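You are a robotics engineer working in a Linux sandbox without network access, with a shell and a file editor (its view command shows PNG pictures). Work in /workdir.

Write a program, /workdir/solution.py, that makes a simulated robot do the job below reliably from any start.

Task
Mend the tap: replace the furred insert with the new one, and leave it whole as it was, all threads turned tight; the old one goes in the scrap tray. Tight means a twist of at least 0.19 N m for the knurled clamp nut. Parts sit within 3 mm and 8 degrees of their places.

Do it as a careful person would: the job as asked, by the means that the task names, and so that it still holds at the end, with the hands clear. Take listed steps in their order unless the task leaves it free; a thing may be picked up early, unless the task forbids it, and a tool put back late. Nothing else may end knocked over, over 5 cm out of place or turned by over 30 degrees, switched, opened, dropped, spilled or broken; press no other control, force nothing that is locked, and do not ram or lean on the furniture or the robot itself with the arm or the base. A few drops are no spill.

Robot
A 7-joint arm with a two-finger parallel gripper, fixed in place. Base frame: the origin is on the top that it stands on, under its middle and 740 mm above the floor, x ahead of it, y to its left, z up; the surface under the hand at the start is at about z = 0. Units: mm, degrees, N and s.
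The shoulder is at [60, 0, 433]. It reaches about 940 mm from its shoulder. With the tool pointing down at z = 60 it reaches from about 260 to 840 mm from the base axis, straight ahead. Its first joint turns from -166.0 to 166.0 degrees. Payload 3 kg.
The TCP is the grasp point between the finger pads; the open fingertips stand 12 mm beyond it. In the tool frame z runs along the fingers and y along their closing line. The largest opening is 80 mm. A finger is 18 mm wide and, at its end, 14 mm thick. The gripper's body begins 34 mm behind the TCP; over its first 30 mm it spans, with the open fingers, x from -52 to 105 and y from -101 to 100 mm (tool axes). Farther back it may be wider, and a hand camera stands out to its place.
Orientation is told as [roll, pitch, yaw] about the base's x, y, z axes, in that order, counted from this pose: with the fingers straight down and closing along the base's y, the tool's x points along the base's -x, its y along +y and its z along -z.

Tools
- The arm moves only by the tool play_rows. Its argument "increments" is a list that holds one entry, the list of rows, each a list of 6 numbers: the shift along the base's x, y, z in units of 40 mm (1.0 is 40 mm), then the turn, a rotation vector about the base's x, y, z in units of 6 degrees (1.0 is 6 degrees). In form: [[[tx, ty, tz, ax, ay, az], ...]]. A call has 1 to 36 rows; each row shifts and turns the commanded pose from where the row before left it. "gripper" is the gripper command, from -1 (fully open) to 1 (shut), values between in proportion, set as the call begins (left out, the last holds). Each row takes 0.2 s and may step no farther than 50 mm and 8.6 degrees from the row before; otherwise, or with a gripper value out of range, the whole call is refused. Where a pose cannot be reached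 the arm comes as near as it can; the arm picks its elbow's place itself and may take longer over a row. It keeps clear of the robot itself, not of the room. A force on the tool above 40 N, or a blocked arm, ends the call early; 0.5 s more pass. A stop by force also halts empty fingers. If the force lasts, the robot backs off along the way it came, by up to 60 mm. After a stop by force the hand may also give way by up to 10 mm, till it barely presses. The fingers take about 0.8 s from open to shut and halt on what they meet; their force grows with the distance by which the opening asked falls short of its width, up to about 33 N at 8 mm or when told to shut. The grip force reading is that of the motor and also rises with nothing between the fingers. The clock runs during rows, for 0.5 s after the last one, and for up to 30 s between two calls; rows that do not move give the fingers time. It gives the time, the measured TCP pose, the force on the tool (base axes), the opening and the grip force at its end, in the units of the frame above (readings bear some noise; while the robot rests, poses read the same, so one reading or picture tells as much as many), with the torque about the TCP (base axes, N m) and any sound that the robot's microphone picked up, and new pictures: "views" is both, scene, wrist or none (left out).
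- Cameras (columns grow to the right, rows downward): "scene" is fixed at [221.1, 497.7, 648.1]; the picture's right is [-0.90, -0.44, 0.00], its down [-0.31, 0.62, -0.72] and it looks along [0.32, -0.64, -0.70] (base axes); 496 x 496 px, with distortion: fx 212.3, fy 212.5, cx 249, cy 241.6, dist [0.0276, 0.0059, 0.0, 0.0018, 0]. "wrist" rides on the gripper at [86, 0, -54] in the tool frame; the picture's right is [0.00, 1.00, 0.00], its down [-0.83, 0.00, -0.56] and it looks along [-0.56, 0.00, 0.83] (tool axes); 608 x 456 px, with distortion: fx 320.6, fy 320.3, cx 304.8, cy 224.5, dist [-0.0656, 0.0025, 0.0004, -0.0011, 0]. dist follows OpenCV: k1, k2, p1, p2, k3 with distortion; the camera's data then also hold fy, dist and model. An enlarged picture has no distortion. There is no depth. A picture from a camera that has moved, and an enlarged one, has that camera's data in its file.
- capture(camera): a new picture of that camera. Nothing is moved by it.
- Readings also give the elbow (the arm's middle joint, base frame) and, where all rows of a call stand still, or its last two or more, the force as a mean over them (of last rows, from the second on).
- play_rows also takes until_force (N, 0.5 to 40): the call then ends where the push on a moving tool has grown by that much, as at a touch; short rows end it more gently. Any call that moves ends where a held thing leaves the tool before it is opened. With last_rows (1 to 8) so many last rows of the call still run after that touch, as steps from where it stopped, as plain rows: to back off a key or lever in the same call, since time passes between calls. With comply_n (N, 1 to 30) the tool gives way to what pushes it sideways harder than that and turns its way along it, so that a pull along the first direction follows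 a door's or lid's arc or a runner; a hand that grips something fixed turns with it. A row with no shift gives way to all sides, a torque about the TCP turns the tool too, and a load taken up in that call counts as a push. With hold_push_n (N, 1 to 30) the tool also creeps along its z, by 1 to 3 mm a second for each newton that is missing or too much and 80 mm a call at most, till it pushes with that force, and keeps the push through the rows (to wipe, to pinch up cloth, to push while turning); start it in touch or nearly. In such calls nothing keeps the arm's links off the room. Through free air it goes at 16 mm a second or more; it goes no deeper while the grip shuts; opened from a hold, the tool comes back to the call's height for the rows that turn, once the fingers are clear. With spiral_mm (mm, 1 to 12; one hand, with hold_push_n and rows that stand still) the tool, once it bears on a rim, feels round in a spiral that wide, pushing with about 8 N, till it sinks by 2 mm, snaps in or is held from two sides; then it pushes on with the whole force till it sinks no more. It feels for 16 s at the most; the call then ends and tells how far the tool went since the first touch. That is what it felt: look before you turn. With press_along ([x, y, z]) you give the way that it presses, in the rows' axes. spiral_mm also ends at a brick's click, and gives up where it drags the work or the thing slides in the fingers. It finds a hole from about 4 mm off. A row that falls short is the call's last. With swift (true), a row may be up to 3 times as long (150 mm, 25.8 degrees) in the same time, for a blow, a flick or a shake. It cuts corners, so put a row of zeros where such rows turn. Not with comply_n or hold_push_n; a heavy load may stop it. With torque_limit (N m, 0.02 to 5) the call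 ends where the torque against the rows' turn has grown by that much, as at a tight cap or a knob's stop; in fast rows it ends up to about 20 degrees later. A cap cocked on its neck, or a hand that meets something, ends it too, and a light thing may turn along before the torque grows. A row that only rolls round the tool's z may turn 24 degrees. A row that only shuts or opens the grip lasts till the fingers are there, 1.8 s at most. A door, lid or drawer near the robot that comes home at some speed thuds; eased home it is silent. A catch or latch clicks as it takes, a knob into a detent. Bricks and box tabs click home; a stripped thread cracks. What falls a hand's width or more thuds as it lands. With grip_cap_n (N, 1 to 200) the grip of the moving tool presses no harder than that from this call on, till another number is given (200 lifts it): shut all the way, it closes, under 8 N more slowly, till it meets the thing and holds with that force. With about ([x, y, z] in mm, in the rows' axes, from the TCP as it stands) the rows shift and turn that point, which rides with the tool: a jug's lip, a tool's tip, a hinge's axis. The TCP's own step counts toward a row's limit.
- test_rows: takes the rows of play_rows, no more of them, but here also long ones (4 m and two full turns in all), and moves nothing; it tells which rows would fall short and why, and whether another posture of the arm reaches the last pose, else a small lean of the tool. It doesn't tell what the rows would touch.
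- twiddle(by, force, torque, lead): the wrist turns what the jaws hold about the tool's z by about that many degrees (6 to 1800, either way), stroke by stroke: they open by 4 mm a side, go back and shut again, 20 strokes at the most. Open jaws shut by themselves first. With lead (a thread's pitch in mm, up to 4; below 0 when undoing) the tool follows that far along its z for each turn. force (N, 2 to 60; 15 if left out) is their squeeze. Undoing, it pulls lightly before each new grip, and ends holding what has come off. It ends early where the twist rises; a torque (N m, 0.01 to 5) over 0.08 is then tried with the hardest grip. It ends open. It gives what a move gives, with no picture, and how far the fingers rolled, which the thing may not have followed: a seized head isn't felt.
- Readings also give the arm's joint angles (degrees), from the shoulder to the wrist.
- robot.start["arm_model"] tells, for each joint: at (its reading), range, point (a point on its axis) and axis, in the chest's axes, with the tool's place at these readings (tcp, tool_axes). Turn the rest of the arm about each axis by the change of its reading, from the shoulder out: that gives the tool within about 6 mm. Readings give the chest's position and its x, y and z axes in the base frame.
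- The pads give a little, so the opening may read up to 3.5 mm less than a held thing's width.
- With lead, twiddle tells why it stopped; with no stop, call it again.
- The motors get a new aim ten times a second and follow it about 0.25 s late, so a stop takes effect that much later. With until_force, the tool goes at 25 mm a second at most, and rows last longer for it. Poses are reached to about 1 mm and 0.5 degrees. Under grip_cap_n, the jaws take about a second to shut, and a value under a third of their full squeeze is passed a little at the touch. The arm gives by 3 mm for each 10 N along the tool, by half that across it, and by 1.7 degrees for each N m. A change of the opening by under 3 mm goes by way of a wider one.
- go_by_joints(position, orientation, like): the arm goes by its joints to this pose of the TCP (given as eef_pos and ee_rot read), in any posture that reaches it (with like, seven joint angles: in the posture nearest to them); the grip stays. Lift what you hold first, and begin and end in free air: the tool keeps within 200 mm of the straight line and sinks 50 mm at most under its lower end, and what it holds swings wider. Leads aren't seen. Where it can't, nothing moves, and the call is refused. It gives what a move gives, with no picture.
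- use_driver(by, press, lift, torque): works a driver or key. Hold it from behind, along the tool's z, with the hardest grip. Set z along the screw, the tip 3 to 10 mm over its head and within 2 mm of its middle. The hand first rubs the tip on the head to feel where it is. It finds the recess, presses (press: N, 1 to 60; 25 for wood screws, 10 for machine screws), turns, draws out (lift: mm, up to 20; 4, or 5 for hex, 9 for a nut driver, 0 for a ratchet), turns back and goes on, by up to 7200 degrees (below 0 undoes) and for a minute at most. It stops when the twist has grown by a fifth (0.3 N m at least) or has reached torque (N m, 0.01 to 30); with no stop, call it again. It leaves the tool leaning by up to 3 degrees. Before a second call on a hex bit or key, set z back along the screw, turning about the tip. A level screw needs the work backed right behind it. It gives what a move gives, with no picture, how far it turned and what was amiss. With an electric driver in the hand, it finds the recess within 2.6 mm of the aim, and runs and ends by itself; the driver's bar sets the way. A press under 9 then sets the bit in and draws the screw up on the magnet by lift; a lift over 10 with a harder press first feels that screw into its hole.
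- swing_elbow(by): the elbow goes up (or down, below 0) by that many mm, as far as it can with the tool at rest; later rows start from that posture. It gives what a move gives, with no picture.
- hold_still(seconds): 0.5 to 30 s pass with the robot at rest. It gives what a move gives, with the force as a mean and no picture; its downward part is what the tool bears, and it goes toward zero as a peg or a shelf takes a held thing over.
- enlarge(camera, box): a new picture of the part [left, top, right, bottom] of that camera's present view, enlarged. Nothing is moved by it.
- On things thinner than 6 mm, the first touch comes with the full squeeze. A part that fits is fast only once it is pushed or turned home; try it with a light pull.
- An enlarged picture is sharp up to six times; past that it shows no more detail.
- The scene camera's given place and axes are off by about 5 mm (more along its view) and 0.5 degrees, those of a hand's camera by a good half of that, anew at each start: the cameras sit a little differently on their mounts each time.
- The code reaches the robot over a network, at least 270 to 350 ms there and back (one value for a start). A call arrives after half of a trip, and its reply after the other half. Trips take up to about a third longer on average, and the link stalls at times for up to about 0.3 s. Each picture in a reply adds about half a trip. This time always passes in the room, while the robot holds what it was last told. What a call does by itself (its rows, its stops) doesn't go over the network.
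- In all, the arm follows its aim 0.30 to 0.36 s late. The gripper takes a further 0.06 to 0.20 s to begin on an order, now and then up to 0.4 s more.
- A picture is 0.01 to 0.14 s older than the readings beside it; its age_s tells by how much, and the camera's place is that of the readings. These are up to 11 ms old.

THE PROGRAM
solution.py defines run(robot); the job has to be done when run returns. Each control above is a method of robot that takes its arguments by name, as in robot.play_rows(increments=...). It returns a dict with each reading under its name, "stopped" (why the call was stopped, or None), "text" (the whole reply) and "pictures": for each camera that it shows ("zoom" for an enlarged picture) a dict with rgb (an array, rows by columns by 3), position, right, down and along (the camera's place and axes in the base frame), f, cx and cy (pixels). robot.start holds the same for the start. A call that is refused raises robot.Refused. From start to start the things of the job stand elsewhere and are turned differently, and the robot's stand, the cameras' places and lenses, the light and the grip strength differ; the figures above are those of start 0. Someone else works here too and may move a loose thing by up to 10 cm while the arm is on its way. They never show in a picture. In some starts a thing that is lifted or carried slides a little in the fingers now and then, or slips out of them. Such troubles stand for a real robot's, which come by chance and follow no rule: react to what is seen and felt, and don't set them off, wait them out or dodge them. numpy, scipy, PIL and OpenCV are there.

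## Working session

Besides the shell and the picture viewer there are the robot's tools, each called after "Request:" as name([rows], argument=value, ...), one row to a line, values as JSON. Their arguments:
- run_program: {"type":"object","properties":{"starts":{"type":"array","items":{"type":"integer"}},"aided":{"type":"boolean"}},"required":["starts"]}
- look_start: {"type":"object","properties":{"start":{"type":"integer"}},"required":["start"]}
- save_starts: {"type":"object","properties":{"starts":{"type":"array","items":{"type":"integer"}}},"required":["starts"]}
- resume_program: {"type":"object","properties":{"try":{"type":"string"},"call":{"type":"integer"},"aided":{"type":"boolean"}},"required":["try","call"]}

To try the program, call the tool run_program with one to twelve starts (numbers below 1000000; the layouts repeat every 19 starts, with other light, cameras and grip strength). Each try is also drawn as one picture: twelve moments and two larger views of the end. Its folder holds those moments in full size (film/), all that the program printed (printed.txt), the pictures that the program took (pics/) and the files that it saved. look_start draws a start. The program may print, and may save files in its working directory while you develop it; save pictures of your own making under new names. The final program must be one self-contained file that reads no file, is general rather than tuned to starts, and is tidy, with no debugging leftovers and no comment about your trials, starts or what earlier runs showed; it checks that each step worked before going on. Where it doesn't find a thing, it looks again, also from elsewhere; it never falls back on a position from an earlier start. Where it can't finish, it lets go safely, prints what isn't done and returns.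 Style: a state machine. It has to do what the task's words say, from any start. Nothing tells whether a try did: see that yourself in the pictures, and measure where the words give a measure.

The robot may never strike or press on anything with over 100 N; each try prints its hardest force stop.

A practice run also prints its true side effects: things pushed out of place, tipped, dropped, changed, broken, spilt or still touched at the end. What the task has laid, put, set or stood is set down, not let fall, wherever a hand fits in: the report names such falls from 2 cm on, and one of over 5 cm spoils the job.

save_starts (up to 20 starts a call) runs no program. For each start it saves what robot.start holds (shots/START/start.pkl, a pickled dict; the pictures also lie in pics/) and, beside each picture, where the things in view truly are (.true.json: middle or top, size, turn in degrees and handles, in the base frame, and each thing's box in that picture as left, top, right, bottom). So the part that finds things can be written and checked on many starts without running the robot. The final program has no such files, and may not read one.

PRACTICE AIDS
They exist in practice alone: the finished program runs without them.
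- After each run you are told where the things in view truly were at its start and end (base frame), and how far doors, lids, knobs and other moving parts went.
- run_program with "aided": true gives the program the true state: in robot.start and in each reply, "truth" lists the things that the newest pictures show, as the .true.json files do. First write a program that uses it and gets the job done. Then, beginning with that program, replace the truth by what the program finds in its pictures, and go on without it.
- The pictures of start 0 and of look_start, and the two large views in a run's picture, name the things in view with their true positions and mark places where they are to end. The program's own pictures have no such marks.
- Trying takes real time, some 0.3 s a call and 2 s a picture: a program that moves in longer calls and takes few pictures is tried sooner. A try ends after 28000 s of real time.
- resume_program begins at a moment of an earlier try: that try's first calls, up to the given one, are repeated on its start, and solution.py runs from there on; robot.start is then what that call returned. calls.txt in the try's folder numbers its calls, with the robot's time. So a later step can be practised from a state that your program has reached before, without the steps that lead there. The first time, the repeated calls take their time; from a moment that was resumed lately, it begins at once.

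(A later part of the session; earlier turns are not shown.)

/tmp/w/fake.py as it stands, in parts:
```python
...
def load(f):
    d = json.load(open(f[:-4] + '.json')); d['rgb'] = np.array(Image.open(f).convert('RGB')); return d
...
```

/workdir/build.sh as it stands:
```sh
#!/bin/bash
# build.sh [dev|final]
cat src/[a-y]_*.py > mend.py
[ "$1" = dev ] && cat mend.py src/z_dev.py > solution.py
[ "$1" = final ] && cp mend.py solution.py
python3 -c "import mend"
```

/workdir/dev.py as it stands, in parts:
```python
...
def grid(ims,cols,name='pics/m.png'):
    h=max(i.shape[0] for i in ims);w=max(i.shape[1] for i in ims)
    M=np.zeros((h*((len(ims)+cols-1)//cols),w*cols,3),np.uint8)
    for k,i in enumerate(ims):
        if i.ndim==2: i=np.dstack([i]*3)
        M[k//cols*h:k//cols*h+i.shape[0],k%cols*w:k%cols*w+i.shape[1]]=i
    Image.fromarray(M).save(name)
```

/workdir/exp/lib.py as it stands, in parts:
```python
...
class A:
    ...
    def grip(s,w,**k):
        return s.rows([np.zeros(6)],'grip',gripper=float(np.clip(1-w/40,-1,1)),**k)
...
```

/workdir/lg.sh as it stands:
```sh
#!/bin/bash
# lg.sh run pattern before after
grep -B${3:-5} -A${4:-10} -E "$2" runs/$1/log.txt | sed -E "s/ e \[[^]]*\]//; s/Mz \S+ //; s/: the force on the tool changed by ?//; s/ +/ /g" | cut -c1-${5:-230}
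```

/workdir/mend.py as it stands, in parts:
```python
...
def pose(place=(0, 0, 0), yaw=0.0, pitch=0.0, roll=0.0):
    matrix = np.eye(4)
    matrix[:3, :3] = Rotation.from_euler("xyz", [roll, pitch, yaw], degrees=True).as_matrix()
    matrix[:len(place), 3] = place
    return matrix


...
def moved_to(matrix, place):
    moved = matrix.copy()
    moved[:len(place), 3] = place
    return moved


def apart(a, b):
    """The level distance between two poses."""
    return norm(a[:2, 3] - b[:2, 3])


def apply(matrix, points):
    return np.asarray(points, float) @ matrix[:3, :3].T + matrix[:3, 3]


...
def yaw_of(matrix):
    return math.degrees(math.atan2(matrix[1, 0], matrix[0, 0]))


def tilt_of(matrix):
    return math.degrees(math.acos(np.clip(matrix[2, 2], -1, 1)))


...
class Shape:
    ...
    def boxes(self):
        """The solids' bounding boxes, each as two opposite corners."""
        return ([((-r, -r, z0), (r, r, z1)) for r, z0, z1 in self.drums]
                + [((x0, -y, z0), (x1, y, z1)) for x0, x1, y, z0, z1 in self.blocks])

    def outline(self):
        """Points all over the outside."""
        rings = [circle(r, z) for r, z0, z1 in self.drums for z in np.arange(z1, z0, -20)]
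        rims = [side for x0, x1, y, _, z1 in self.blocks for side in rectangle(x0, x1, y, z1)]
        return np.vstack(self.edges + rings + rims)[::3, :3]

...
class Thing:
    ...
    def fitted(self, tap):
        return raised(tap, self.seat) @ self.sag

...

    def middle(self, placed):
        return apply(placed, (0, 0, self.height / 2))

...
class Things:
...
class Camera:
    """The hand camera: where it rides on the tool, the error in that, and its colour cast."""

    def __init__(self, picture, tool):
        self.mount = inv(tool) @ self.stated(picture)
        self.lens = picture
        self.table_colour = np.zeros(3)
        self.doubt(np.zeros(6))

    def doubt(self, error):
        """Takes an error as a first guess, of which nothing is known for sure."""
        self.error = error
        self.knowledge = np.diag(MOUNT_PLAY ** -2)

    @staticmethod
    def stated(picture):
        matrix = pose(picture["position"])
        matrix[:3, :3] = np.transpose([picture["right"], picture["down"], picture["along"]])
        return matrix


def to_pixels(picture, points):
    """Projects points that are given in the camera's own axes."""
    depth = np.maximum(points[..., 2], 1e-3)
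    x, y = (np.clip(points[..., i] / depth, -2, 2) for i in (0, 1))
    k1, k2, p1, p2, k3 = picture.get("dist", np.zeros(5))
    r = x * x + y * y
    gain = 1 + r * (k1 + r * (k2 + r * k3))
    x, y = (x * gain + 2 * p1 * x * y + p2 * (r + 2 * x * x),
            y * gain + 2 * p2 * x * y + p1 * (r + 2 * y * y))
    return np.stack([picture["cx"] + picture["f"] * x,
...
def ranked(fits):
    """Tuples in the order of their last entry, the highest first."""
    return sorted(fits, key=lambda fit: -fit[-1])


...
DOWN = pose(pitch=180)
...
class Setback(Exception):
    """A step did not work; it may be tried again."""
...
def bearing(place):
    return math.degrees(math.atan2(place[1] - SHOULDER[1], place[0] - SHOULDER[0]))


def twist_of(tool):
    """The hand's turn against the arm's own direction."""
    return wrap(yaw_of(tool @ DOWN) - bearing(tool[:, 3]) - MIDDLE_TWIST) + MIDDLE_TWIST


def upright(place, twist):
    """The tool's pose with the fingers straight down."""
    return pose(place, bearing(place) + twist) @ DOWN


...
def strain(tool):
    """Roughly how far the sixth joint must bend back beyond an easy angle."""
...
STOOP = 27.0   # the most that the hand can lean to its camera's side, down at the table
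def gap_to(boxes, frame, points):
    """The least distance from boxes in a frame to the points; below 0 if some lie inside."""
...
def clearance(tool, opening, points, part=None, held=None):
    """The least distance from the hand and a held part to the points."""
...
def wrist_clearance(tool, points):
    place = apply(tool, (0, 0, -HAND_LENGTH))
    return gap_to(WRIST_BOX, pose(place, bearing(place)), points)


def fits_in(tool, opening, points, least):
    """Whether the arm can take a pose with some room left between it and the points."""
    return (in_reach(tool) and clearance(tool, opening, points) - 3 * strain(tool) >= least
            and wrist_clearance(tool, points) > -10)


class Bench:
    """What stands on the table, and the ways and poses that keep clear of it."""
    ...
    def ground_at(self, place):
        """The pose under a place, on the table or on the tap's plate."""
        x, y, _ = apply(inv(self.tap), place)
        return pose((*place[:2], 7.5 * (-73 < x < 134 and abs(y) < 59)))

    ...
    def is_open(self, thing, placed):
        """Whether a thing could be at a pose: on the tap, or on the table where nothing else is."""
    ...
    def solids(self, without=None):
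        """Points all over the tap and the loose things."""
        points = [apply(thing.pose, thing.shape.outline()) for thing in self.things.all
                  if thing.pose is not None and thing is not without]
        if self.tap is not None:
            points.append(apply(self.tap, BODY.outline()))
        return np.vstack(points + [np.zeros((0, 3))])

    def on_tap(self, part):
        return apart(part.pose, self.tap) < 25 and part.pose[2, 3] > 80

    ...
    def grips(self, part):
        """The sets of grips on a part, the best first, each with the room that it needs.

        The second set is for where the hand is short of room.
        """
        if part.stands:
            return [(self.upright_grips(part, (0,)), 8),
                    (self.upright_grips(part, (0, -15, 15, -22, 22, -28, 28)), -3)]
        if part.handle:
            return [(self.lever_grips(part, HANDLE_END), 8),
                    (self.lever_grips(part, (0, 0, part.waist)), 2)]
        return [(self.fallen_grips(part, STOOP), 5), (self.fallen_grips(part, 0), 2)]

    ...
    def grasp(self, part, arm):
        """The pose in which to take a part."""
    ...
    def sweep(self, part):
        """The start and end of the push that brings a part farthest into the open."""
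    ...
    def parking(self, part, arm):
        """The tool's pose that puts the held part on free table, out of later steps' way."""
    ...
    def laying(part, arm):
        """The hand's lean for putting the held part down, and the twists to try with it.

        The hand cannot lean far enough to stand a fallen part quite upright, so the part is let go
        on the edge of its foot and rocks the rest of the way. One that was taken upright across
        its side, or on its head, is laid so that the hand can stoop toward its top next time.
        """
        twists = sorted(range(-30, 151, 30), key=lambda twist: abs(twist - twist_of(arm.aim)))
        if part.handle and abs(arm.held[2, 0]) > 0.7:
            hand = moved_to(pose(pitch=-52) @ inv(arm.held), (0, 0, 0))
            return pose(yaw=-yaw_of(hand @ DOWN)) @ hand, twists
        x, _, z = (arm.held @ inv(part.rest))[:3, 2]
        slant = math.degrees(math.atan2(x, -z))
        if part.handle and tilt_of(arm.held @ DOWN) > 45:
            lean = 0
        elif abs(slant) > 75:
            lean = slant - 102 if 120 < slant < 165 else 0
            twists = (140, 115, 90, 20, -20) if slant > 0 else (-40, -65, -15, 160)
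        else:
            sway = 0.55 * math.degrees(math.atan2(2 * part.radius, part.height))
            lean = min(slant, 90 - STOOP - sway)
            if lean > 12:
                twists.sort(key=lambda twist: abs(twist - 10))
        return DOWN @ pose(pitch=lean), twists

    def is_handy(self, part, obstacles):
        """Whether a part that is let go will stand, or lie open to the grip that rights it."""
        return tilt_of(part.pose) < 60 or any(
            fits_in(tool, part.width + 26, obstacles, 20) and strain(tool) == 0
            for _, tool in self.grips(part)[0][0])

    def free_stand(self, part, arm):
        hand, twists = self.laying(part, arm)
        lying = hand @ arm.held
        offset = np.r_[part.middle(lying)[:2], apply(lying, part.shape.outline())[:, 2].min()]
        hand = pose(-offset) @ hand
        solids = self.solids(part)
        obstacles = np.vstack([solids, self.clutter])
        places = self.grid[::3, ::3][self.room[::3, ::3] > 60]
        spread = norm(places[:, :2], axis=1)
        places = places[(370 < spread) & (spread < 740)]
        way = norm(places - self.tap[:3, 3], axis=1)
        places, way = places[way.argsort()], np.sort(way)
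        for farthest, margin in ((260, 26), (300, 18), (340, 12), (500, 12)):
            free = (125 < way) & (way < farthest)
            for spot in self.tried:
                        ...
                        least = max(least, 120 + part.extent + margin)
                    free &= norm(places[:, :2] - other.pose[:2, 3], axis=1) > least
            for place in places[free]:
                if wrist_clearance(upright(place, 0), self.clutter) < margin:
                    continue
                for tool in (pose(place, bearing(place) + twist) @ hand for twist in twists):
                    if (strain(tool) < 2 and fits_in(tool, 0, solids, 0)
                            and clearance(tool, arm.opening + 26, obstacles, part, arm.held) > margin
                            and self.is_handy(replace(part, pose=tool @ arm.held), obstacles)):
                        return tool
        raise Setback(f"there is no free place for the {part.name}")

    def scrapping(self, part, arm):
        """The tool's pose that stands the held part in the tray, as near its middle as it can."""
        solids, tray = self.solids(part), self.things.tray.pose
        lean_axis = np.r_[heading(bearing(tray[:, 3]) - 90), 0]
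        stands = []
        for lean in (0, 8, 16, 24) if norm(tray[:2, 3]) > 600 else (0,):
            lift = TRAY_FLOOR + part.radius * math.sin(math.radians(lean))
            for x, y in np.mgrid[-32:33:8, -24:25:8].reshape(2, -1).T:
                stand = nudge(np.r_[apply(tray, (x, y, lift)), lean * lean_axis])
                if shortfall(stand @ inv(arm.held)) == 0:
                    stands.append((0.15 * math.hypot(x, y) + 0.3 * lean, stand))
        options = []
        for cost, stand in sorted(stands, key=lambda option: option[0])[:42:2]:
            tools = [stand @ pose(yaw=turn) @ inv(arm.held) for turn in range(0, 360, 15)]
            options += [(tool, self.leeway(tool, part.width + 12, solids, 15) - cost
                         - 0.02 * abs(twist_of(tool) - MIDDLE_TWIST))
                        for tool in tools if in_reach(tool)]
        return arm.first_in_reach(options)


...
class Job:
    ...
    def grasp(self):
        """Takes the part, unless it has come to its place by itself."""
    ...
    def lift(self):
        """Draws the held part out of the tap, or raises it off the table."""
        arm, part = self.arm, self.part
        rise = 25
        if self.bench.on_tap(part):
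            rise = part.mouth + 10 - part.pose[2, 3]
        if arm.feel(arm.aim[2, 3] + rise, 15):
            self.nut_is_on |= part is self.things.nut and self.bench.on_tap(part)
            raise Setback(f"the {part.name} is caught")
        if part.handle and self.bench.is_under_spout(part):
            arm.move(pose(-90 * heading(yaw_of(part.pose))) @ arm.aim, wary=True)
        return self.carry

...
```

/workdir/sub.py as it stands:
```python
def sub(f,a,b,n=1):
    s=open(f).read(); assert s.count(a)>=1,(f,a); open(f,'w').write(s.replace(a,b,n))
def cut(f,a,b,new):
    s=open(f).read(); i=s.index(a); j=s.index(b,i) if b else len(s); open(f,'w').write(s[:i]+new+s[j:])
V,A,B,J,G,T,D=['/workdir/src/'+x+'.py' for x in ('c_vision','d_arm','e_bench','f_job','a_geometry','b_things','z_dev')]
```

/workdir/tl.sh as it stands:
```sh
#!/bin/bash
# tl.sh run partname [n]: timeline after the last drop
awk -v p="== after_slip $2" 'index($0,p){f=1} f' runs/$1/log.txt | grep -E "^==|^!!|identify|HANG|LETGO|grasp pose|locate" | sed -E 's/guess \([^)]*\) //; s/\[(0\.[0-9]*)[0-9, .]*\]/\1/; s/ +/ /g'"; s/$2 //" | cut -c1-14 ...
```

Request:
run_program(starts=[0,2,3,7,9,12,13,14,15,16,17,18], aided=true)

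```text
start 0: the program ran to its end; ended at 702 s after 334 calls; force stops 0; side effects: none; picture: runs/046_start0/film.png
truly, at the start (base frame, mm): new insert middle [592.0, 452.0, 14.0], turned -59.0 degrees; tap shroud middle [426.0, 253.0, 121.0], turned 45.0 degrees; heat stop ring middle [425.0, 253.0, 160.0], turned 45.0 degrees; tap lever middle [452.0, 279.0, 176.0], turned 45.0 degrees; scrap tray top [695.0, 272.0, 4.0], turned -80.0 degrees; leaflet middle [484.0, 585.0, 133.0], turned 37.0 degrees
truly, at the end (base frame, mm): new insert middle [592.0, 452.0, 14.0], turned -59.0 degrees; tap cartridge middle [426.0, 253.0, 146.0], turned 45.0 degrees; pressure ring middle [426.0, 253.0, 138.0], turned 45.0 degrees; tap shroud middle [296.0, 288.0, 33.0], turned -33.0 degrees; heat stop ring middle [341.0, 153.0, 4.0], turned 27.0 degrees; tap lever middle [511.0, 99.0, 11.0], turned -15.0 degrees; knurled clamp nut middle [261.0, 447.0, 24.0], turned 33.0 degrees; furred insert middle [426.0, 253.0, 102.0], turned 45.0 degrees; scrap tray top [695.0, 272.0, 4.0], turned -80.0 degrees; leaflet middle [484.0, 597.0, 133.0], turned 34.0 degrees
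{'shroud': 'lie', 'clamp nut': 'high'}
DROP lie shroud
Setback: practice
DROP high clamp nut 74
Setback: practice
Setback: the hand has no room at the clamp nut
Setback: the hand has no room at the clamp nut
Setback: the hand met something on its way
Setback: the hand has no room at the clamp nut
Setback: the hand met something on its way
Setback: the hand has no room at the clamp nut
Setback: the hand has no room at the clamp nut
Setback: the hand has no room at the clamp nut
Not done: take off the clamp nut; take off the cartridge; scrap the furred insert; fit the new insert; fit the cartridge; fit the clamp nut; fit the shroud; fit the heat stop ring; fit the lever
end 701.7 calls 334 left 9

start 2: the program ran to its end; ended at 916 s after 427 calls; force stops 0; side effects: none; picture: runs/046_start2/film.png
truly, at the start (base frame, mm): new insert middle [335.0, 77.0, 14.0], turned -111.0 degrees; tap shroud middle [570.0, -78.0, 121.0], turned 180.0 degrees; heat stop ring middle [570.0, -78.0, 160.0], turned -180.0 degrees; tap lever middle [533.0, -78.0, 176.0], turned 180.0 degrees; scrap tray top [260.0, -108.0, 4.0], turned 180.0 degrees
truly, at the end (base frame, mm): new insert middle [335.0, 77.0, 14.0], turned -111.0 degrees; tap cartridge middle [485.0, 195.0, 18.0], turned 75.0 degrees; pressure ring middle [593.0, 197.0, 4.0], turned -176.0 degrees; tap shroud middle [711.0, -73.0, 33.0], turned -81.0 degrees; heat stop ring middle [695.0, 32.0, 4.0], turned -117.0 degrees; tap lever middle [508.0, 72.0, 11.0], turned -170.0 degrees; knurled clamp nut middle [679.0, 137.0, 28.0], turned -22.0 degrees; scrap tray top [260.0, -108.0, 4.0], turned 180.0 degrees
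{'clamp nut': 'lie', 'cartridge': 'high'}
DROP lie clamp nut
Setback: practice
DROP high cartridge 73
Setback: practice
Setback: the hand has no room at the cartridge
Not done: take off the cartridge; scrap the furred insert; fit the new insert; fit the cartridge; fit the pressure ring; fit the clamp nut; fit the shroud; fit the heat stop ring; fit the lever
end 915.4 calls 427 left 9

start 3: the program ran to its end; ended at 513 s after 243 calls; force stops 0; side effects: none; picture: runs/046_start3/film.png
truly, at the start (base frame, mm): new insert middle [653.0, 414.0, 14.0], turned 62.0 degrees; tap shroud middle [355.0, 324.0, 121.0], turned 45.0 degrees; tap lever middle [381.0, 350.0, 176.0], turned 45.0 degrees; scrap tray top [553.0, 564.0, 4.0], turned 45.0 degrees
truly, at the end (base frame, mm): new insert middle [653.0, 414.0, 14.0], turned 62.0 degrees; tap cartridge middle [150.0, 388.0, 36.0], turned -1.0 degrees; pressure ring middle [149.0, 388.0, 28.0], turned -2.0 degrees; tap shroud middle [510.0, 314.0, 33.0], turned 50.0 degrees; heat stop ring middle [211.0, 313.0, 4.0], turned -11.0 degrees; tap lever middle [472.0, 192.0, 11.0], turned -2.0 degrees; knurled clamp nut middle [241.0, 434.0, 28.0], turned 56.0 degrees; furred insert middle [355.0, 324.0, 102.0], turned 45.0 degrees; scrap tray top [553.0, 564.0, 4.0], turned 45.0 degrees
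{'clamp nut': 'high', 'cartridge': 'high'}
DROP high clamp nut 99
Setback: practice
DROP high cartridge 126
Setback: practice
ALL RECOVERED
end 513.1 calls 243 left 9

start 7: the program ran to its end; ended at 604 s after 298 calls; force stops 0; side effects: none; picture: runs/046_start7/film.png
truly, at the start (base frame, mm): new insert middle [343.0, 496.0, 14.0], turned -122.0 degrees; tap shroud middle [423.0, 383.0, 121.0], turned -135.0 degrees; heat stop ring middle [423.0, 383.0, 160.0], turned -135.0 degrees; tap lever middle [397.0, 357.0, 176.0], turned -135.0 degrees; scrap tray top [225.0, 143.0, 4.0], turned -135.0 degrees; leaflet middle [454.0, -43.0, 133.0], turned -140.0 degrees
truly, at the end (base frame, mm): new insert middle [343.0, 496.0, 14.0], turned -122.0 degrees; tap cartridge middle [569.0, 465.0, 18.0], turned 168.0 degrees; pressure ring middle [567.0, 458.0, 18.0], turned 168.0 degrees; tap shroud middle [518.0, 478.0, 33.0], turned -29.0 degrees; heat stop ring middle [262.0, 433.0, 4.0], turned -160.0 degrees; tap lever middle [551.0, 285.0, 11.0], turned -20.0 degrees; knurled clamp nut middle [608.0, 403.0, 28.0], turned -44.0 degrees; furred insert middle [423.0, 383.0, 102.0], turned -135.0 degrees; scrap tray top [225.0, 143.0, 4.0], turned -135.0 degrees
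{'clamp nut': 'lie', 'cartridge': 'high'}
DROP lie clamp nut
Setback: practice
DROP high cartridge 114
Setback: practice
Setback: the hand has no room at the cartridge
Setback: the hand has no room to push the cartridge
Setback: the hand has no room at the cartridge
Setback: the hand has no room to push the cartridge
Setback: the hand has no room at the cartridge
Setback: the hand has no room to push the cartridge
Setback: the hand has no room at the cartridge
Setback: the hand has no room to push the cartridge
Not done: take off the cartridge; scrap the furred insert; fit the new insert; fit the cartridge; fit the pressure ring; fit the clamp nut; fit the shroud; fit the heat stop ring; fit the lever
end 603.7 calls 298 left 9

start 9: the program ran to its end; ended at 686 s after 320 calls; force stops 0; side effects: none; picture: runs/046_start9/film.png
truly, at the start (base frame, mm): new insert middle [581.0, 458.0, 14.0], turned 153.0 degrees; tap shroud middle [284.0, 395.0, 121.0], turned 45.0 degrees; tap lever middle [310.0, 421.0, 176.0], turned 45.0 degrees; scrap tray top [482.0, 635.0, 4.0], turned 45.0 degrees
truly, at the end (base frame, mm): new insert middle [581.0, 458.0, 14.0], turned 153.0 degrees; tap cartridge middle [205.0, 452.0, 18.0], turned 158.0 degrees; pressure ring middle [213.0, 490.0, 4.0], turned -118.0 degrees; tap shroud middle [79.0, 399.0, 33.0], turned -3.0 degrees; heat stop ring middle [155.0, 340.0, 4.0], turned -15.0 degrees; tap lever middle [427.0, 313.0, 11.0], turned 12.0 degrees; knurled clamp nut middle [319.0, 189.0, 28.0], turned 120.0 degrees; furred insert middle [284.0, 395.0, 102.0], turned 45.0 degrees; scrap tray top [482.0, 635.0, 4.0], turned 45.0 degrees; leaflet middle [188.0, 688.0, 133.0], turned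 58.0 degrees; scrap tray middle [482.0, 635.0, 13.0], turned 45.0 degrees
{'cartridge': 'high', 'furred insert': 'high', 'new insert': 'lie'}
DROP high cartridge 67
Setback: practice
Setback: the hand has no room at the cartridge
Setback: the hand has no room at the cartridge
Setback: the hand has no room at the cartridge
Setback: the hand has no room at the cartridge
Setback: the hand has no room at the cartridge
Setback: the hand has no room to push the cartridge
Setback: the hand has no room at the cartridge
Setback: the hand has no room to push the cartridge
Not done: take off the cartridge; scrap the furred insert; fit the new insert; fit the cartridge; fit the pressure ring; fit the clamp nut; fit the shroud; fit the heat stop ring; fit the lever
end 685.4 calls 320 left 9

start 12: the program ran to its end; ended at 658 s after 303 calls; force stops 0; side effects: none; picture: runs/046_start12/film.png
truly, at the start (base frame, mm): new insert middle [353.0, -294.0, 14.0], turned 79.0 degrees; tap shroud middle [419.0, -458.0, 121.0], turned 135.0 degrees; heat stop ring middle [419.0, -458.0, 160.0], turned 135.0 degrees; tap lever middle [393.0, -432.0, 176.0], turned 135.0 degrees; scrap tray top [178.0, -260.0, 4.0], turned 135.0 degrees; leaflet middle [-40.0, -384.0, 133.0], turned 149.0 degrees; scrap tray middle [178.0, -260.0, 13.0], turned 135.0 degrees
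truly, at the end (base frame, mm): new insert middle [353.0, -294.0, 14.0], turned 79.0 degrees; tap cartridge middle [419.0, -458.0, 146.0], turned 136.0 degrees; pressure ring middle [419.0, -458.0, 138.0], turned 136.0 degrees; tap shroud middle [559.0, -470.0, 33.0], turned 148.0 degrees; heat stop ring middle [453.0, -212.0, 4.0], turned 76.0 degrees; tap lever middle [484.0, -312.0, 11.0], turned 144.0 degrees; knurled clamp nut middle [424.0, -604.0, 28.0], turned -61.0 degrees; furred insert middle [419.0, -458.0, 102.0], turned 135.0 degrees; scrap tray top [178.0, -260.0, 4.0], turned 135.0 degrees
{'shroud': 'lie', 'clamp nut': 'lie'}
DROP lie shroud
Setback: practice
Setback: the hand has no room at the shroud
DROP lie clamp nut
Setback: practice
Setback: the hand has no room at the clamp nut
ALL RECOVERED
end 658.3 calls 303 left 9

start 13: the program ran to its end; ended at 700 s after 324 calls; force stops 0; side effects: none; picture: runs/046_start13/film.png
truly, at the start (base frame, mm): new insert middle [103.0, 402.0, 14.0], turned 95.0 degrees; tap shroud middle [178.0, 620.0, 121.0], turned -90.0 degrees; tap lever middle [178.0, 583.0, 176.0], turned -90.0 degrees; scrap tray top [208.0, 310.0, 4.0], turned -90.0 degrees; leaflet middle [433.0, 353.0, 133.0], turned -92.0 degrees; scrap tray middle [208.0, 310.0, 13.0], turned -90.0 degrees
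truly, at the end (base frame, mm): new insert middle [178.0, 620.0, 102.0], turned 90.0 degrees; tap cartridge middle [-42.0, 490.0, 36.0], turned -49.0 degrees; pressure ring middle [-42.0, 490.0, 28.0], turned -48.0 degrees; tap shroud middle [-72.0, 595.0, 33.0], turned -77.0 degrees; heat stop ring middle [33.0, 535.0, 4.0], turned -117.0 degrees; tap lever middle [16.0, 653.0, 11.0], turned -118.0 degrees; knurled clamp nut middle [274.0, 461.0, 28.0], turned -5.0 degrees; furred insert middle [209.0, 310.0, 18.0], turned -135.0 degrees; scrap tray top [208.0, 310.0, 4.0], turned -90.0 degrees; leaflet middle [433.0, 353.0, 133.0], turned -92.0 degrees
{'cartridge': 'high', 'furred insert': 'high', 'new insert': 'lie'}
DROP high cartridge 120
Setback: practice
Setback: the fingers did not close on the cartridge
DROP high furred insert 80
Setback: practice
DROP lie new insert
Setback: practice
ALL RECOVERED
end 699.9 calls 324 left 7

start 14: the program ran to its end; ended at 503 s after 230 calls; force stops 0; side effects: none; picture: runs/046_start14/film.png
truly, at the start (base frame, mm): new insert middle [587.0, 35.0, 14.0], turned 165.0 degrees; tap shroud middle [480.0, 178.0, 121.0], turned 0.0 degrees; tap lever middle [517.0, 178.0, 176.0], turned 0.0 degrees; scrap tray top [790.0, 208.0, 4.0], turned 0.0 degrees
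truly, at the end (base frame, mm): new insert middle [623.0, -1.0, 14.0], turned 156.0 degrees; tap cartridge middle [336.0, 273.0, 36.0], turned 135.0 degrees; pressure ring middle [336.0, 273.0, 28.0], turned 158.0 degrees; tap shroud middle [425.0, 319.0, 33.0], turned 104.0 degrees; heat stop ring middle [350.0, 183.0, 4.0], turned -58.0 degrees; tap lever middle [471.0, 53.0, 11.0], turned 34.0 degrees; knurled clamp nut middle [531.0, 348.0, 28.0], turned -23.0 degrees; furred insert middle [480.0, 178.0, 102.0], turned 0.0 degrees; scrap tray top [790.0, 208.0, 4.0], turned 0.0 degrees
{'clamp nut': 'high', 'cartridge': 'high'}
DROP high clamp nut 108
Setback: practice
DROP high cartridge 120
Setback: practice
ALL RECOVERED
end 503.3 calls 230 left 9

start 15: the program ran to its end; ended at 687 s after 332 calls; force stops 0; side effects: none; picture: runs/046_start15/film.png
truly, at the start (base frame, mm): new insert middle [404.0, 21.0, 14.0], turned 51.0 degrees; tap shroud middle [570.0, -78.0, 121.0], turned -180.0 degrees; tap lever middle [533.0, -78.0, 176.0], turned 180.0 degrees; scrap tray top [260.0, -108.0, 4.0], turned -180.0 degrees
truly, at the end (base frame, mm): new insert middle [404.0, 21.0, 14.0], turned 51.0 degrees; tap cartridge middle [570.0, -78.0, 146.0], turned 180.0 degrees; tap shroud middle [942.0, -221.0, 28.0], turned -155.0 degrees; heat stop ring middle [745.0, 30.0, 4.0], turned -107.0 degrees; tap lever middle [509.0, 71.0, 11.0], turned -171.0 degrees; knurled clamp nut middle [570.0, -78.0, 117.0], turned -180.0 degrees; scrap tray top [260.0, -108.0, 4.0], turned -180.0 degrees; scrap tray middle [260.0, -108.0, 13.0], turned -180.0 degrees; leaflet middle [203.0, -331.0, 133.0], turned -174.0 degrees
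{'shroud': 'lie', 'clamp nut': 'lie'}
DROP lie shroud
Setback: practice
Setback: the hand has no room at the shroud
Setback: the hand has no room at the shroud
Setback: the hand has no room at the shroud
Setback: the hand has no room at the shroud
Setback: the shroud slipped from the fingers
Setback: the shroud was not found
Not done: take off the shroud; take off the clamp nut; take off the cartridge; scrap the furred insert; fit the new insert; fit the cartridge; fit the clamp nut; fit the shroud; fit the heat stop ring; fit the lever
end 687.3 calls 332 left 10

start 16: the program ran to its end; ended at 254 s after 122 calls; force stops 0; side effects: none; picture: runs/046_start16/film.png
truly, at the start (base frame, mm): new insert middle [87.0, -455.0, 14.0], turned 22.0 degrees; tap shroud middle [72.0, -620.0, 121.0], turned 90.0 degrees; tap lever middle [72.0, -583.0, 176.0], turned 90.0 degrees; scrap tray top [42.0, -310.0, 4.0], turned 90.0 degrees; leaflet middle [-185.0, -433.0, 133.0], turned 95.0 degrees
truly, at the end (base frame, mm): new insert middle [87.0, -455.0, 14.0], turned 22.0 degrees; tap cartridge middle [72.0, -620.0, 146.0], turned 91.0 degrees; tap shroud middle [-55.0, -714.0, 28.0], turned 113.0 degrees; heat stop ring middle [198.0, -478.0, 4.0], turned 25.0 degrees; tap lever middle [226.0, -605.0, 11.0], turned 75.0 degrees; knurled clamp nut middle [72.0, -620.0, 117.0], turned 90.0 degrees; scrap tray top [42.0, -310.0, 4.0], turned 90.0 degrees; leaflet middle [-185.0, -433.0, 133.0], turned 95.0 degrees
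{'shroud': 'lie', 'clamp nut': 'high'}
DROP lie shroud
Setback: practice
Setback: there is no free place for the shroud
Setback: there is no free place for the shroud
Setback: the shroud is caught
Setback: the shroud is caught
Setback: the shroud is caught
Setback: the shroud is caught
Setback: the shroud is caught
Setback: the shroud is caught
Not done: take off the shroud; take off the clamp nut; take off the cartridge; scrap the furred insert; fit the new insert; fit the cartridge; fit the clamp nut; fit the shroud; fit the heat stop ring; fit the lever
Setback: the shroud is caught
end 254.1 calls 122 left 10

start 17: the program ran to its end; ended at 642 s after 322 calls; force stops 0; side effects: none; picture: runs/046_start17/film.png
truly, at the start (base frame, mm): new insert middle [526.0, -332.0, 14.0], turned -122.0 degrees; tap shroud middle [454.0, -423.0, 121.0], turned 135.0 degrees; heat stop ring middle [454.0, -423.0, 160.0], turned 135.0 degrees; tap lever middle [428.0, -397.0, 176.0], turned 135.0 degrees; scrap tray top [380.0, -192.0, 4.0], turned 148.0 degrees; leaflet middle [48.0, -472.0, 133.0], turned 141.0 degrees
truly, at the end (base frame, mm): new insert middle [526.0, -332.0, 14.0], turned -122.0 degrees; tap cartridge middle [454.0, -423.0, 146.0], turned 136.0 degrees; pressure ring middle [454.0, -422.0, 138.0], turned 135.0 degrees; tap shroud middle [445.0, -568.0, 33.0], turned -131.0 degrees; heat stop ring middle [279.0, -343.0, 4.0], turned 138.0 degrees; tap lever middle [635.0, -281.0, 11.0], turned 123.0 degrees; knurled clamp nut middle [324.0, -803.0, 24.0], turned -101.0 degrees; furred insert middle [454.0, -422.0, 102.0], turned 135.0 degrees; scrap tray top [380.0, -192.0, 4.0], turned 148.0 degrees
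{'clamp nut': 'high', 'cartridge': 'high'}
DROP high clamp nut 39
Setback: practice
Setback: the hand has no room at the clamp nut
Setback: the hand has no room at the clamp nut
Setback: the hand has no room at the clamp nut
Setback: the hand has no room to push the clamp nut
Setback: the hand has no room at the clamp nut
Setback: the hand has no room to push the clamp nut
Setback: the hand has no room at the clamp nut
Setback: the hand has no room to push the clamp nut
Not done: take off the clamp nut; take off the cartridge; scrap the furred insert; fit the new insert; fit the cartridge; fit the clamp nut; fit the shroud; fit the heat stop ring; fit the lever
end 641.4 calls 322 left 9

start 18: the program ran to its end; ended at 1090 s after 538 calls; force stops 0; side effects: ut tap washer on the floor; picture: runs/046_start18/film.png
truly, at the start (base frame, mm): new insert middle [311.0, 120.0, 14.0], turned 28.0 degrees; tap shroud middle [570.0, -78.0, 121.0], turned 180.0 degrees; heat stop ring middle [570.0, -78.0, 160.0], turned -180.0 degrees; tap lever middle [533.0, -78.0, 176.0], turned 180.0 degrees; scrap tray top [260.0, -108.0, 4.0], turned 180.0 degrees
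truly, at the end (base frame, mm): new insert middle [570.0, -78.0, 102.0], turned 180.0 degrees; tap cartridge middle [665.0, 137.0, 36.0], turned 59.0 degrees; tap shroud middle [710.0, -73.0, 33.0], turned -81.0 degrees; heat stop ring middle [680.0, 48.0, 4.0], turned -86.0 degrees; tap lever middle [509.0, 73.0, 11.0], turned -174.0 degrees; knurled clamp nut middle [680.0, -193.0, 28.0], turned -118.0 degrees; furred insert middle [260.0, -116.0, 18.0], turned 105.0 degrees; scrap tray top [260.0, -108.0, 4.0], turned -180.0 degrees
{'cartridge': 'high', 'furred insert': 'lie', 'new insert': 'high'}
DROP high cartridge 45
Setback: practice
Setback: the hand has no room at the cartridge
DROP lie furred insert
Setback: practice
DROP high new insert 109
Setback: practice
Setback: the hand has no room at the new insert
ALL RECOVERED
end 1090.0 calls 538 left 7
```

```bash
cd /workdir; echo == 2; ./tl.sh 046_start2 cartridge 22; echo == 15; ./tl.sh 046_start15 shroud 22;  echo == 16; ./tl.sh 046_start16 shroud 8; ./lg.sh 046_start16 "is caught" 1 0 260 | head -2; echo == 17; ./tl.sh 046_start17 "clamp nut" 12
```

```text
== 2
== after_slip tries 1
 identify -> None 0.15 TRUE [561.0, 199.0, 15.0] y119.0 t100
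 identify -> (535.1 175.7 20.1 y139.6 t100.6) 0.71 TRUE [561.0, 199.0, 15.0] y119.0 t100
!! HemmedIn the hand has no room at the cartridge
== shove tries 2
 identify -> (510.9 210.8 20.6 y179.6 t103.3) 0.69 TRUE [516.0, 244.0, 14.0] y179.0 t102
 grasp pose (517.9 255.0 17.0 y81.0 t0.0) twist 52 room 48
== regrasp tries 2
 identify -> (464.2 205.5 21.0 y110.5 t103.3) 0.74 TRUE [498.0, 212.0, 14.0] y110.0 t102
 grasp pose (511.2 215.0 16.6 y-168.6 t27.0) twist 166 room 26
== regrasp tries 3
 identify -> (454.5 206.3 21.9 y83.4 t103.9) 0.8 TRUE [488.0, 196.0, 14.0] y83.0 t103
 grasp pose (500.4 192.8 17.1 y163.5 t27.0) twist 140 room 7
== regrasp tries 4
 identify -> (455.9 204.0 21.2 y84.0 t103.6) 0.74 TRUE [489.0, 195.0, 14.0] y84.0 t103
 grasp pose (499.2 192.7 17.4 y-14.6 t0.0) twist -38 room 27
== regrasp tries 5
 identify -> (465.5 205.2 21.2 y109.6 t103.4) 0.78 TRUE [499.0, 212.0, 14.0] y110.0 t102
 grasp pose (512.5 214.6 16.7 y-168.6 t27.0) twist 166 room 25
== regrasp tries 6
 identify -> (455.5 187.1 21.1 y125.7 t103.7) 0.78 TRUE [490.0, 183.0, 14.0] y80.0 t103
 grasp pose (499.9 181.6 17.2 y-7.1 t0.0) twist -29 room 25
== 15
== after_slip tries 1
 identify -> None 0.2 TRUE [837.0, 105.0, 28.0] y-171.0 t90
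 identify -> (831.9 137.8 28.0 y-81.1 t90.0) 0.56 TRUE [837.0, 105.0, 28.0] y-171.0 t90
!! HemmedIn the hand has no room at the shroud
== shove tries 2
 identify -> (786.1 72.4 28.0 y-14.0 t90.0) 0.57 TRUE [818.0, 64.0, 27.0] y-104.0 t90
!! HemmedIn the hand has no room at the shroud
== shove tries 3
 identify -> (791.9 104.7 28.0 y-38.5 t90.0) 0.62 TRUE [817.0, 84.0, 27.0] y-129.0 t90
!! HemmedIn the hand has no room at the shroud
== shove tries 4
 identify -> (802.5 129.8 28.0 y-54.2 t90.0) 0.6 TRUE [822.0, 103.0, 27.0] y-144.0 t90
!! HemmedIn the hand has no room at the shroud
== shove tries 5
 identify -> (772.5 62.5 28.0 y6.7 t90.0) 0.67 TRUE [805.0, 66.0, 27.0] y-83.0 t90
 grasp pose (816.2 67.7 35.0 y6.7 t0.0) twist 2 room 61
== regrasp tries 5
!! Slipped the slipped from the fingers
!! Slipped the slipped from the fingers
== after_slip tries 6
 identify -> None 0.19 TRUE [942.0, -221.0, 28.0] y-155.0 t90
 identify -> None 0.19 TRUE [942.0, -221.0, 28.0] y-155.0 t90
== 16
== after_slip tries 1
 identify -> (241.4 -503.4 65.5 y180.0 t180.0) 0.83 TRUE [241.0, -504.0, 33.0] y10.0 t180
 grasp pose (243.0 -500.7 55.2 y-120.0 t27.0) twist -50 room 32
== regrasp tries 1
!! Setback there is no free place for the shroud
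!! Setback there is no free place for the shroud
== regrasp tries 2
!! Setback there is no free place for the shroud
111 n36 {'until_f': 15} t 234.5 p [71.6, -621.3, 243.8] r [-0.1, 0.0, -43.7] F [-0.1, 0.2, 1.8] w 54.4 f 39.3 j -87 26 -2 112 2 42 -46 STOP stopped in row 34: the force on the tool changed b 
!! Setback the shroud is caught
== 17
== after_slip tries 1
 identify -> None 0.26 TRUE [343.0, -788.0, 24.0] y-138.0 t90
 identify -> None 0.26 TRUE [343.0, -788.0, 24.0] y-138.0 t90
 identify -> None 0.33 TRUE [343.0, -788.0, 24.0] y-138.0 t90
 identify -> None 0.16 TRUE [343.0, -788.0, 24.0] y-138.0 t90
 identify -> None 0.26 TRUE [343.0, -788.0, 24.0] y-138.0 t90
 identify -> None 0.25 TRUE [343.0, -788.0, 24.0] y-138.0 t90
 identify -> None 0.28 TRUE [343.0, -788.0, 24.0] y-138.0 t90
 identify -> (360.8 -809.0 24.0 y131.7 t90.0) 0.71 TRUE [343.0, -788.0, 24.0] y-138.0 t90
!! HemmedIn the hand has no room at the clamp nut
== shove tries 2
 identify -> (352.6 -808.1 24.0 y160.5 t90.0) 0.71 TRUE [327.0, -799.0, 24.0] y-110.0 t90
```

```bash
cd /workdir; ./lg.sh 046_start15 "^!! Slipped the shroud" 3 0 250 | head -4; python3 - <<'E'
from sub import *
cut(B,'''    @staticmethod
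    def fallen_grips(part, lean):''','''    @staticmethod
    def lever_grips''','''    @staticmethod
    def fallen_grips(part, leans):
        """(merit, pose) pairs for taking a fallen part; a stoop is always toward its top."""
        x, y, z = part.pose[:3, 2]
        top = math.degrees(math.atan2(y, x))
        waist = apply(part.pose, (0, 0, part.waist))
        heel = min(22, 57 * (waist[2] - 8) / (part.width / 2 + 27))
        turns, heels = [top + 180] + [top] * (STOOP not in leans), (0, heel, -heel)
        if z < -0.7:
            waist = apply(part.pose, (0, 0, part.crown - part.waist - 5))
            turns, heels = range(0, 360, 15), (0,)
        for turn, lean, heel in product(turns, leans, heels):
            tool = pose(waist, turn, roll=heel) @ DOWN @ pose(pitch=-lean)
            yield -0.3 * abs(lean) - 0.4 * abs(heel), tool @ pose((0, 0, -7))

''')
sub(B,"[(self.fallen_grips(part, STOOP), 5), (self.fallen_grips(part, 0), 2)]","[(self.fallen_grips(part, (STOOP,)), 5), (self.fallen_grips(part, (0, 20, -25)), 2)]")
cut(B,'''        twists = sorted(range(-30, 151, 30)''','''    def is_handy''','''        twists = sorted(range(-30, 151, 30), key=lambda twist: abs(twist - twist_of(arm.aim)))
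        if part.handle and abs(arm.held[2, 0]) > 0.7:
            hand = moved_to(pose(pitch=-52) @ inv(arm.held), (0, 0, 0))
            return pose(yaw=-yaw_of(hand @ DOWN)) @ hand, twists
        x, _, z = (arm.held @ inv(part.rest))[:3, 2]
        slant = math.degrees(math.atan2(x, -z))
        if part.handle and tilt_of(arm.held @ DOWN) > 45:
            lean = 0
        elif not -45 < slant < 82:
            lean = slant - 102 if 140 < slant < 165 else 0
            twists += [-55, -75]
        else:
            sway = 0.55 * math.degrees(math.atan2(2 * part.radius, part.height))
            lean = min(slant, max(slant - sway, 34))
            if lean > 12:
                twists.sort(key=lambda twist: abs(twist - 10))
        return DOWN @ pose(pitch=lean), twists

''')
sub(J,'''        rise = 25
        if self.bench.on_tap(part):
            rise = part.mouth + 10 - part.pose[2, 3]
''','''        rise = max(25, (part.mouth + 10 - part.pose[2, 3]) * self.bench.on_tap(part))
''')
E
cat > chain.py <<'E'
from ld import *
import sys, time, collections
from multiprocessing import Pool
Bs=pickle.load(open('/tmp/w/benches.pkl','rb'))
class A:
    aim=M.upright((400,0,300),45)
    def first_in_reach(s,o): return M.ranked(o)[0][0]
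    def reaches(s,t): return True
def take(B,p,a):
    t=B.grasp(p,a); a.aim=t; a.held=M.inv(t)@p.pose; a.opening=p.width; return t
def one(arg):
    name,seed=arg; rng=np.random.default_rng(seed); b=Bs[seed%19]; a=A()
    T=M.Things(); B=M.Bench(T); B.tap,T.tray.pose,T.new.pose,B.grid,B.room,B.clutter=[b[k] for k in 'tap tray new grid room clutter'.split()]
    part=getattr(T,name); order=T.stack+[T.old]
    for p in order: p.pose=p.fitted(B.tap)
    for p in T.stack:
        take(B,p,a); P=B.parking(p,a)@a.held; p.pose=M.pose(P[:2,3],M.yaw_of(P))@p.rest; B.tried.clear()
    far=max(M.apart(p.pose,B.tap) for p in T.stack)
    home=part.pose[:2,3] if name!='old' else T.new.pose[:2,3]
    for _ in range(200):
        rests=part.rests(1)[1:]; rest=rests[rng.integers(len(rests))]
        P=M.pose(home+rng.uniform(-70,70,2),rng.uniform(0,360))@rest
        if M.gap_to(part.shape.boxes(),P,B.solids(part))>3 and B.is_open(part,P) and not B.ground_at(P[:3,3])[2,3]: break
    part.pose=P; res=''; worst=0
    for k in range(8):
        t0=time.time()
        try:
            try: take(B,part,a)
            except M.HemmedIn:
                s,e=B.sweep(part); res+='s'; d=(e-s)[:3,3]; part.pose=M.pose(d*(1-8/M.norm(d)))@part.pose; continue
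            if M.tilt_of(a.held@M.DOWN)<10: res+='G'; break
            if part.handle and M.apart(a.aim,part.pose)>41:
                side=np.sign(a.held[0,3]); pv=M.pose(M.apply(a.held,M.HANDLE_END)); a.held=pv@M.pose((0,0,9),pitch=-side*90)@M.inv(pv)@a.held; a.opening=15
            P=B.parking(part,a)@a.held; B.tried.clear(); ti=M.tilt_of(P)
            if ti<60: res+='u'; part.pose=M.pose(P[:2,3],M.yaw_of(P))@part.rest
            elif part.handle: res+='l'; part.pose=P
            elif ti<135: res+='l'; part.pose=M.pose(P[:2,3],np.degrees(np.arctan2(P[1,2],P[0,2])))@part.rests(1)[1]
            else: res+='i'; part.pose=M.pose(P[:2,3])@part.rests(1)[-1]
        except M.Setback as e: res+='X' if 'push' in str(e) else 'F'; break
        finally: worst=max(worst,time.time()-t0)
    return name,res,worst,seed,far
if __name__=='__main__':
    n=int(sys.argv[1])
    R=Pool(2).map(one,[(nm,s) for nm in sys.argv[2:] for s in range(n)],2)
    for nm in sys.argv[2:]: print(nm,dict(collections.Counter(r[1] for r in R if r[0]==nm)),'max t %.1f'%max(r[2] for r in R if r[0]==nm))
    print([round(r[4]) for r in R[:19]]); print([(r[0],r[3],r[1]) for r in R if 'G' not in r[1]])
E
./build.sh dev; time OMP_NUM_THREADS=1 timeout 500 python3 chain.py 38 lever shroud nut cartridge new
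```

```text
214 n7 t 482.9 p [815.3, 65.7, 228.8] r [0.1, -0.1, 6.8] F [0.2, 0.1, -0.6] w 54.2 f 33.0 j 3 52 3 70 -2 59 -1 
== park shroud tries 5
216 n19 t 486.7 p [725.7, -163.9, 229.5] r [0.2, 0.1, -63.1] F [-0.3, -0.2, 0.0] w 0.1 f 25.6 j -3 38 -12 95 10 48 43 STOP stopped in row 13: the held thing left the tool; t ['heard: thud']
!! Slipped the shroud slipped from the fingers
lever {'uG': 8, 'uuG': 4, 'suuG': 1, 'luG': 6, 'X': 1, 'usG': 3, 'ssluuG': 1, 'slussX': 1, 'sluG': 1, 'susG': 2, 'lussssss': 1, 'luuG': 1, 'suG': 2, 'ssuG': 2, 'sssX': 1, 'lusG': 1, 'sluuG': 1, 'lussX': 1} max t 3.9
shroud {'luG': 26, 'F': 6, 'uG': 4, 'sluG': 1, 'iF': 1} max t 3.0
nut {'iluG': 3, 'luG': 25, 'uG': 5, 'F': 5} max t 4.8
cartridge {'luG': 31, 'suG': 2, 'sluG': 2, 'uG': 2, 'ssssssss': 1} max t 4.0
new {'luG': 20, 'luuuuuuu': 2, 'luuG': 1, 'iF': 2, 'uG': 3, 'F': 2, 'iluG': 3, 'sF': 1, 'siluG': 2, 'iluuG': 1, 'suG': 1} max t 10.5
[226, 269, 262, 215, 265, 199, 282, 209, 230, 240, 284, 244, 255, 273, 173, 235, 275, 274, 228]
[('lever', 6, 'X'), ('lever', 12, 'slussX'), ('lever', 16, 'lussssss'), ('lever', 25, 'sssX'), ('lever', 31, 'lussX'), ('shroud', 10, 'F'), ('shroud', 13, 'F'), ('shroud', 18, 'F'), ('shroud', 20, 'F'), ('shroud', 29, 'F'), ('shroud', 32, 'F'), ('shroud', 37, 'iF'), ('nut', 10, 'F'), ('nut', 15, 'F'), ('nut', 18, 'F'), ('nut', 20, 'F'), ('nut', 29, 'F'), ('cartridge', 25, 'ssssssss'), ('new', 4, 'luuuuuuu'), ('new', 8, 'iF'), ('new', 10, 'F'), ('new', 13, 'sF'), ('new', 23, 'luuuuuuu'), ('new', 29, 'F'), ('new', 32, 'iF')]
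real	3m43.343s
user	7m17.476s
sys	0m0.125s
```

```bash
cd /workdir; python3 - <<'E'
from sub import *
cut(B,'''    def is_handy(self''','''    def free_stand''','''    def is_handy(self, part, placed, obstacles):
        """Whether a part that is let go at a pose will be open to the best kind of grip."""
        grips, least = self.grips(replace(part, pose=part.settled(placed)))[0]
        return any(strain(tool) < 2 and fits_in(tool, part.width + 26, obstacles, least + 8)
                   for merit, tool in grips if merit == 0)

''')
sub(B,"yield -0.3 * abs(lean) - 0.4 * abs(heel)","yield -0.3 * abs(lean - leans[0]) - 0.4 * abs(heel)")
sub(B,"and self.is_handy(replace(part, pose=tool @ arm.held), obstacles)):","and (toppled or self.is_handy(part, tool @ arm.held, obstacles))):")
sub(B,'''        hand = pose(-offset) @ hand
''','''        hand = pose(-offset) @ hand
        toppled = tilt_of(lying) > 90 and tilt_of(hand @ DOWN) > 30
''')
sub(T,'''    def middle(self, placed):''','''    def settled(self, placed):
        """Its pose once it has been let go on the table."""
        return pose(placed[:2, 3], yaw_of(placed)) @ self.rest if tilt_of(placed) < 60 else placed

    def middle(self, placed):''')
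sub(J,'''        if part.stands:
            part.pose = pose(part.pose[:2, 3], yaw_of(part.pose)) @ part.rest
''','''        part.pose = part.settled(part.pose)
''')
E
./build.sh dev; time OMP_NUM_THREADS=1 timeout 500 python3 chain.py 38 lever shroud cartridge new
```

```text
lever {'uG': 12, 'suG': 4, 'luG': 10, 'X': 1, 'ssluG': 1, 'sluG': 3, 'ssuG': 1, 'sF': 1, 'sssX': 1, 'F': 3, 'ssF': 1} max t 3.9
shroud {'lluG': 11, 'luG': 21, 'uG': 4, 'sluG': 1, 'illuG': 1} max t 1.0
cartridge {'luG': 31, 'suG': 2, 'sluG': 2, 'uG': 2, 'ssssssss': 1} max t 4.1
new {'lluG': 14, 'luG': 11, 'illuG': 6, 'uG': 3, 'sluG': 1, 'silluG': 2, 'suG': 1} max t 4.0
[226, 269, 262, 215, 265, 199, 282, 209, 230, 240, 284, 244, 255, 273, 173, 235, 275, 274, 228]
[('lever', 6, 'X'), ('lever', 21, 'sF'), ('lever', 25, 'sssX'), ('lever', 34, 'F'), ('lever', 35, 'F'), ('lever', 36, 'F'), ('lever', 37, 'ssF'), ('cartridge', 25, 'ssssssss')]
real	2m32.331s
user	4m54.168s
sys	0m0.104s
```

```bash
cd /workdir; python3 - <<'E'
from sub import *
cut(B,'''    def free_stand(self''','''    def scrapping''','''    def free_places(self, part, farthest, margin):
        """Places on the table that keep a margin from everything, the nearest to the tap first."""
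        places = self.grid[::3, ::3][self.room[::3, ::3] > 60]
        spread, way = norm(places, axis=1), norm(places - self.tap[:3, 3], axis=1)
        free = (370 < spread) & (spread < 740) & (125 < way) & (way < farthest)
        for spot in self.tried:
            free &= norm(places[:, :2] - spot, axis=1) > 35
        for other in self.things.all:
            if other is not part and not self.on_tap(other):
                least = other.extent + part.extent + 2 * margin
                if other in (self.things.new, self.things.tray) and part.height > 40:
                    least = max(least, 120 + part.extent + margin)
                free &= norm(places[:, :2] - other.pose[:2, 3], axis=1) > least
        return (place for place in places[free][way[free].argsort()]
                if wrist_clearance(upright(place, 0), self.clutter) >= margin)

    def free_stand(self, part, arm):
        hand, twists = self.laying(part, arm)
        lying = hand @ arm.held
        offset = np.r_[part.middle(lying)[:2], apply(lying, part.shape.outline())[:, 2].min()]
        solids = self.solids(part)
        obstacles = np.vstack([solids, self.clutter])
        for farthest, margin, choosy in ((260, 26, True), (300, 18, True), (340, 12, True),
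                                         (500, 12, False)):
            for place, twist in product(self.free_places(part, farthest, margin), twists):
                tool = pose(place, bearing(place) + twist) @ pose(-offset) @ hand
                if (strain(tool) < 2 and fits_in(tool, 0, solids, 0)
                        and clearance(tool, arm.opening + 26, obstacles, part, arm.held) > margin
                        and (not choosy or self.is_handy(part, tool @ arm.held, obstacles))):
                    return tool
        raise Setback(f"there is no free place for the {part.name}")

''')
E
./build.sh dev; time OMP_NUM_THREADS=1 timeout 500 python3 chain.py 38 lever nut
```

```text
lever {'uG': 12, 'ssluG': 2, 'suG': 4, 'luG': 7, 'X': 1, 'sluG': 2, 'sluuG': 1, 'lussssss': 1, 'luuG': 3, 'ssuG': 2, 'sssX': 1, 'uuG': 1, 'usG': 1} max t 3.1
nut {'iluG': 3, 'lluG': 4, 'luG': 26, 'uG': 5} max t 4.4
[226, 269, 265, 215, 265, 199, 282, 209, 230, 240, 284, 244, 255, 273, 173, 228, 275, 274, 228]
[('lever', 6, 'X'), ('lever', 16, 'lussssss'), ('lever', 25, 'sssX')]
real	1m25.701s
user	2m43.593s
sys	0m0.128s
```

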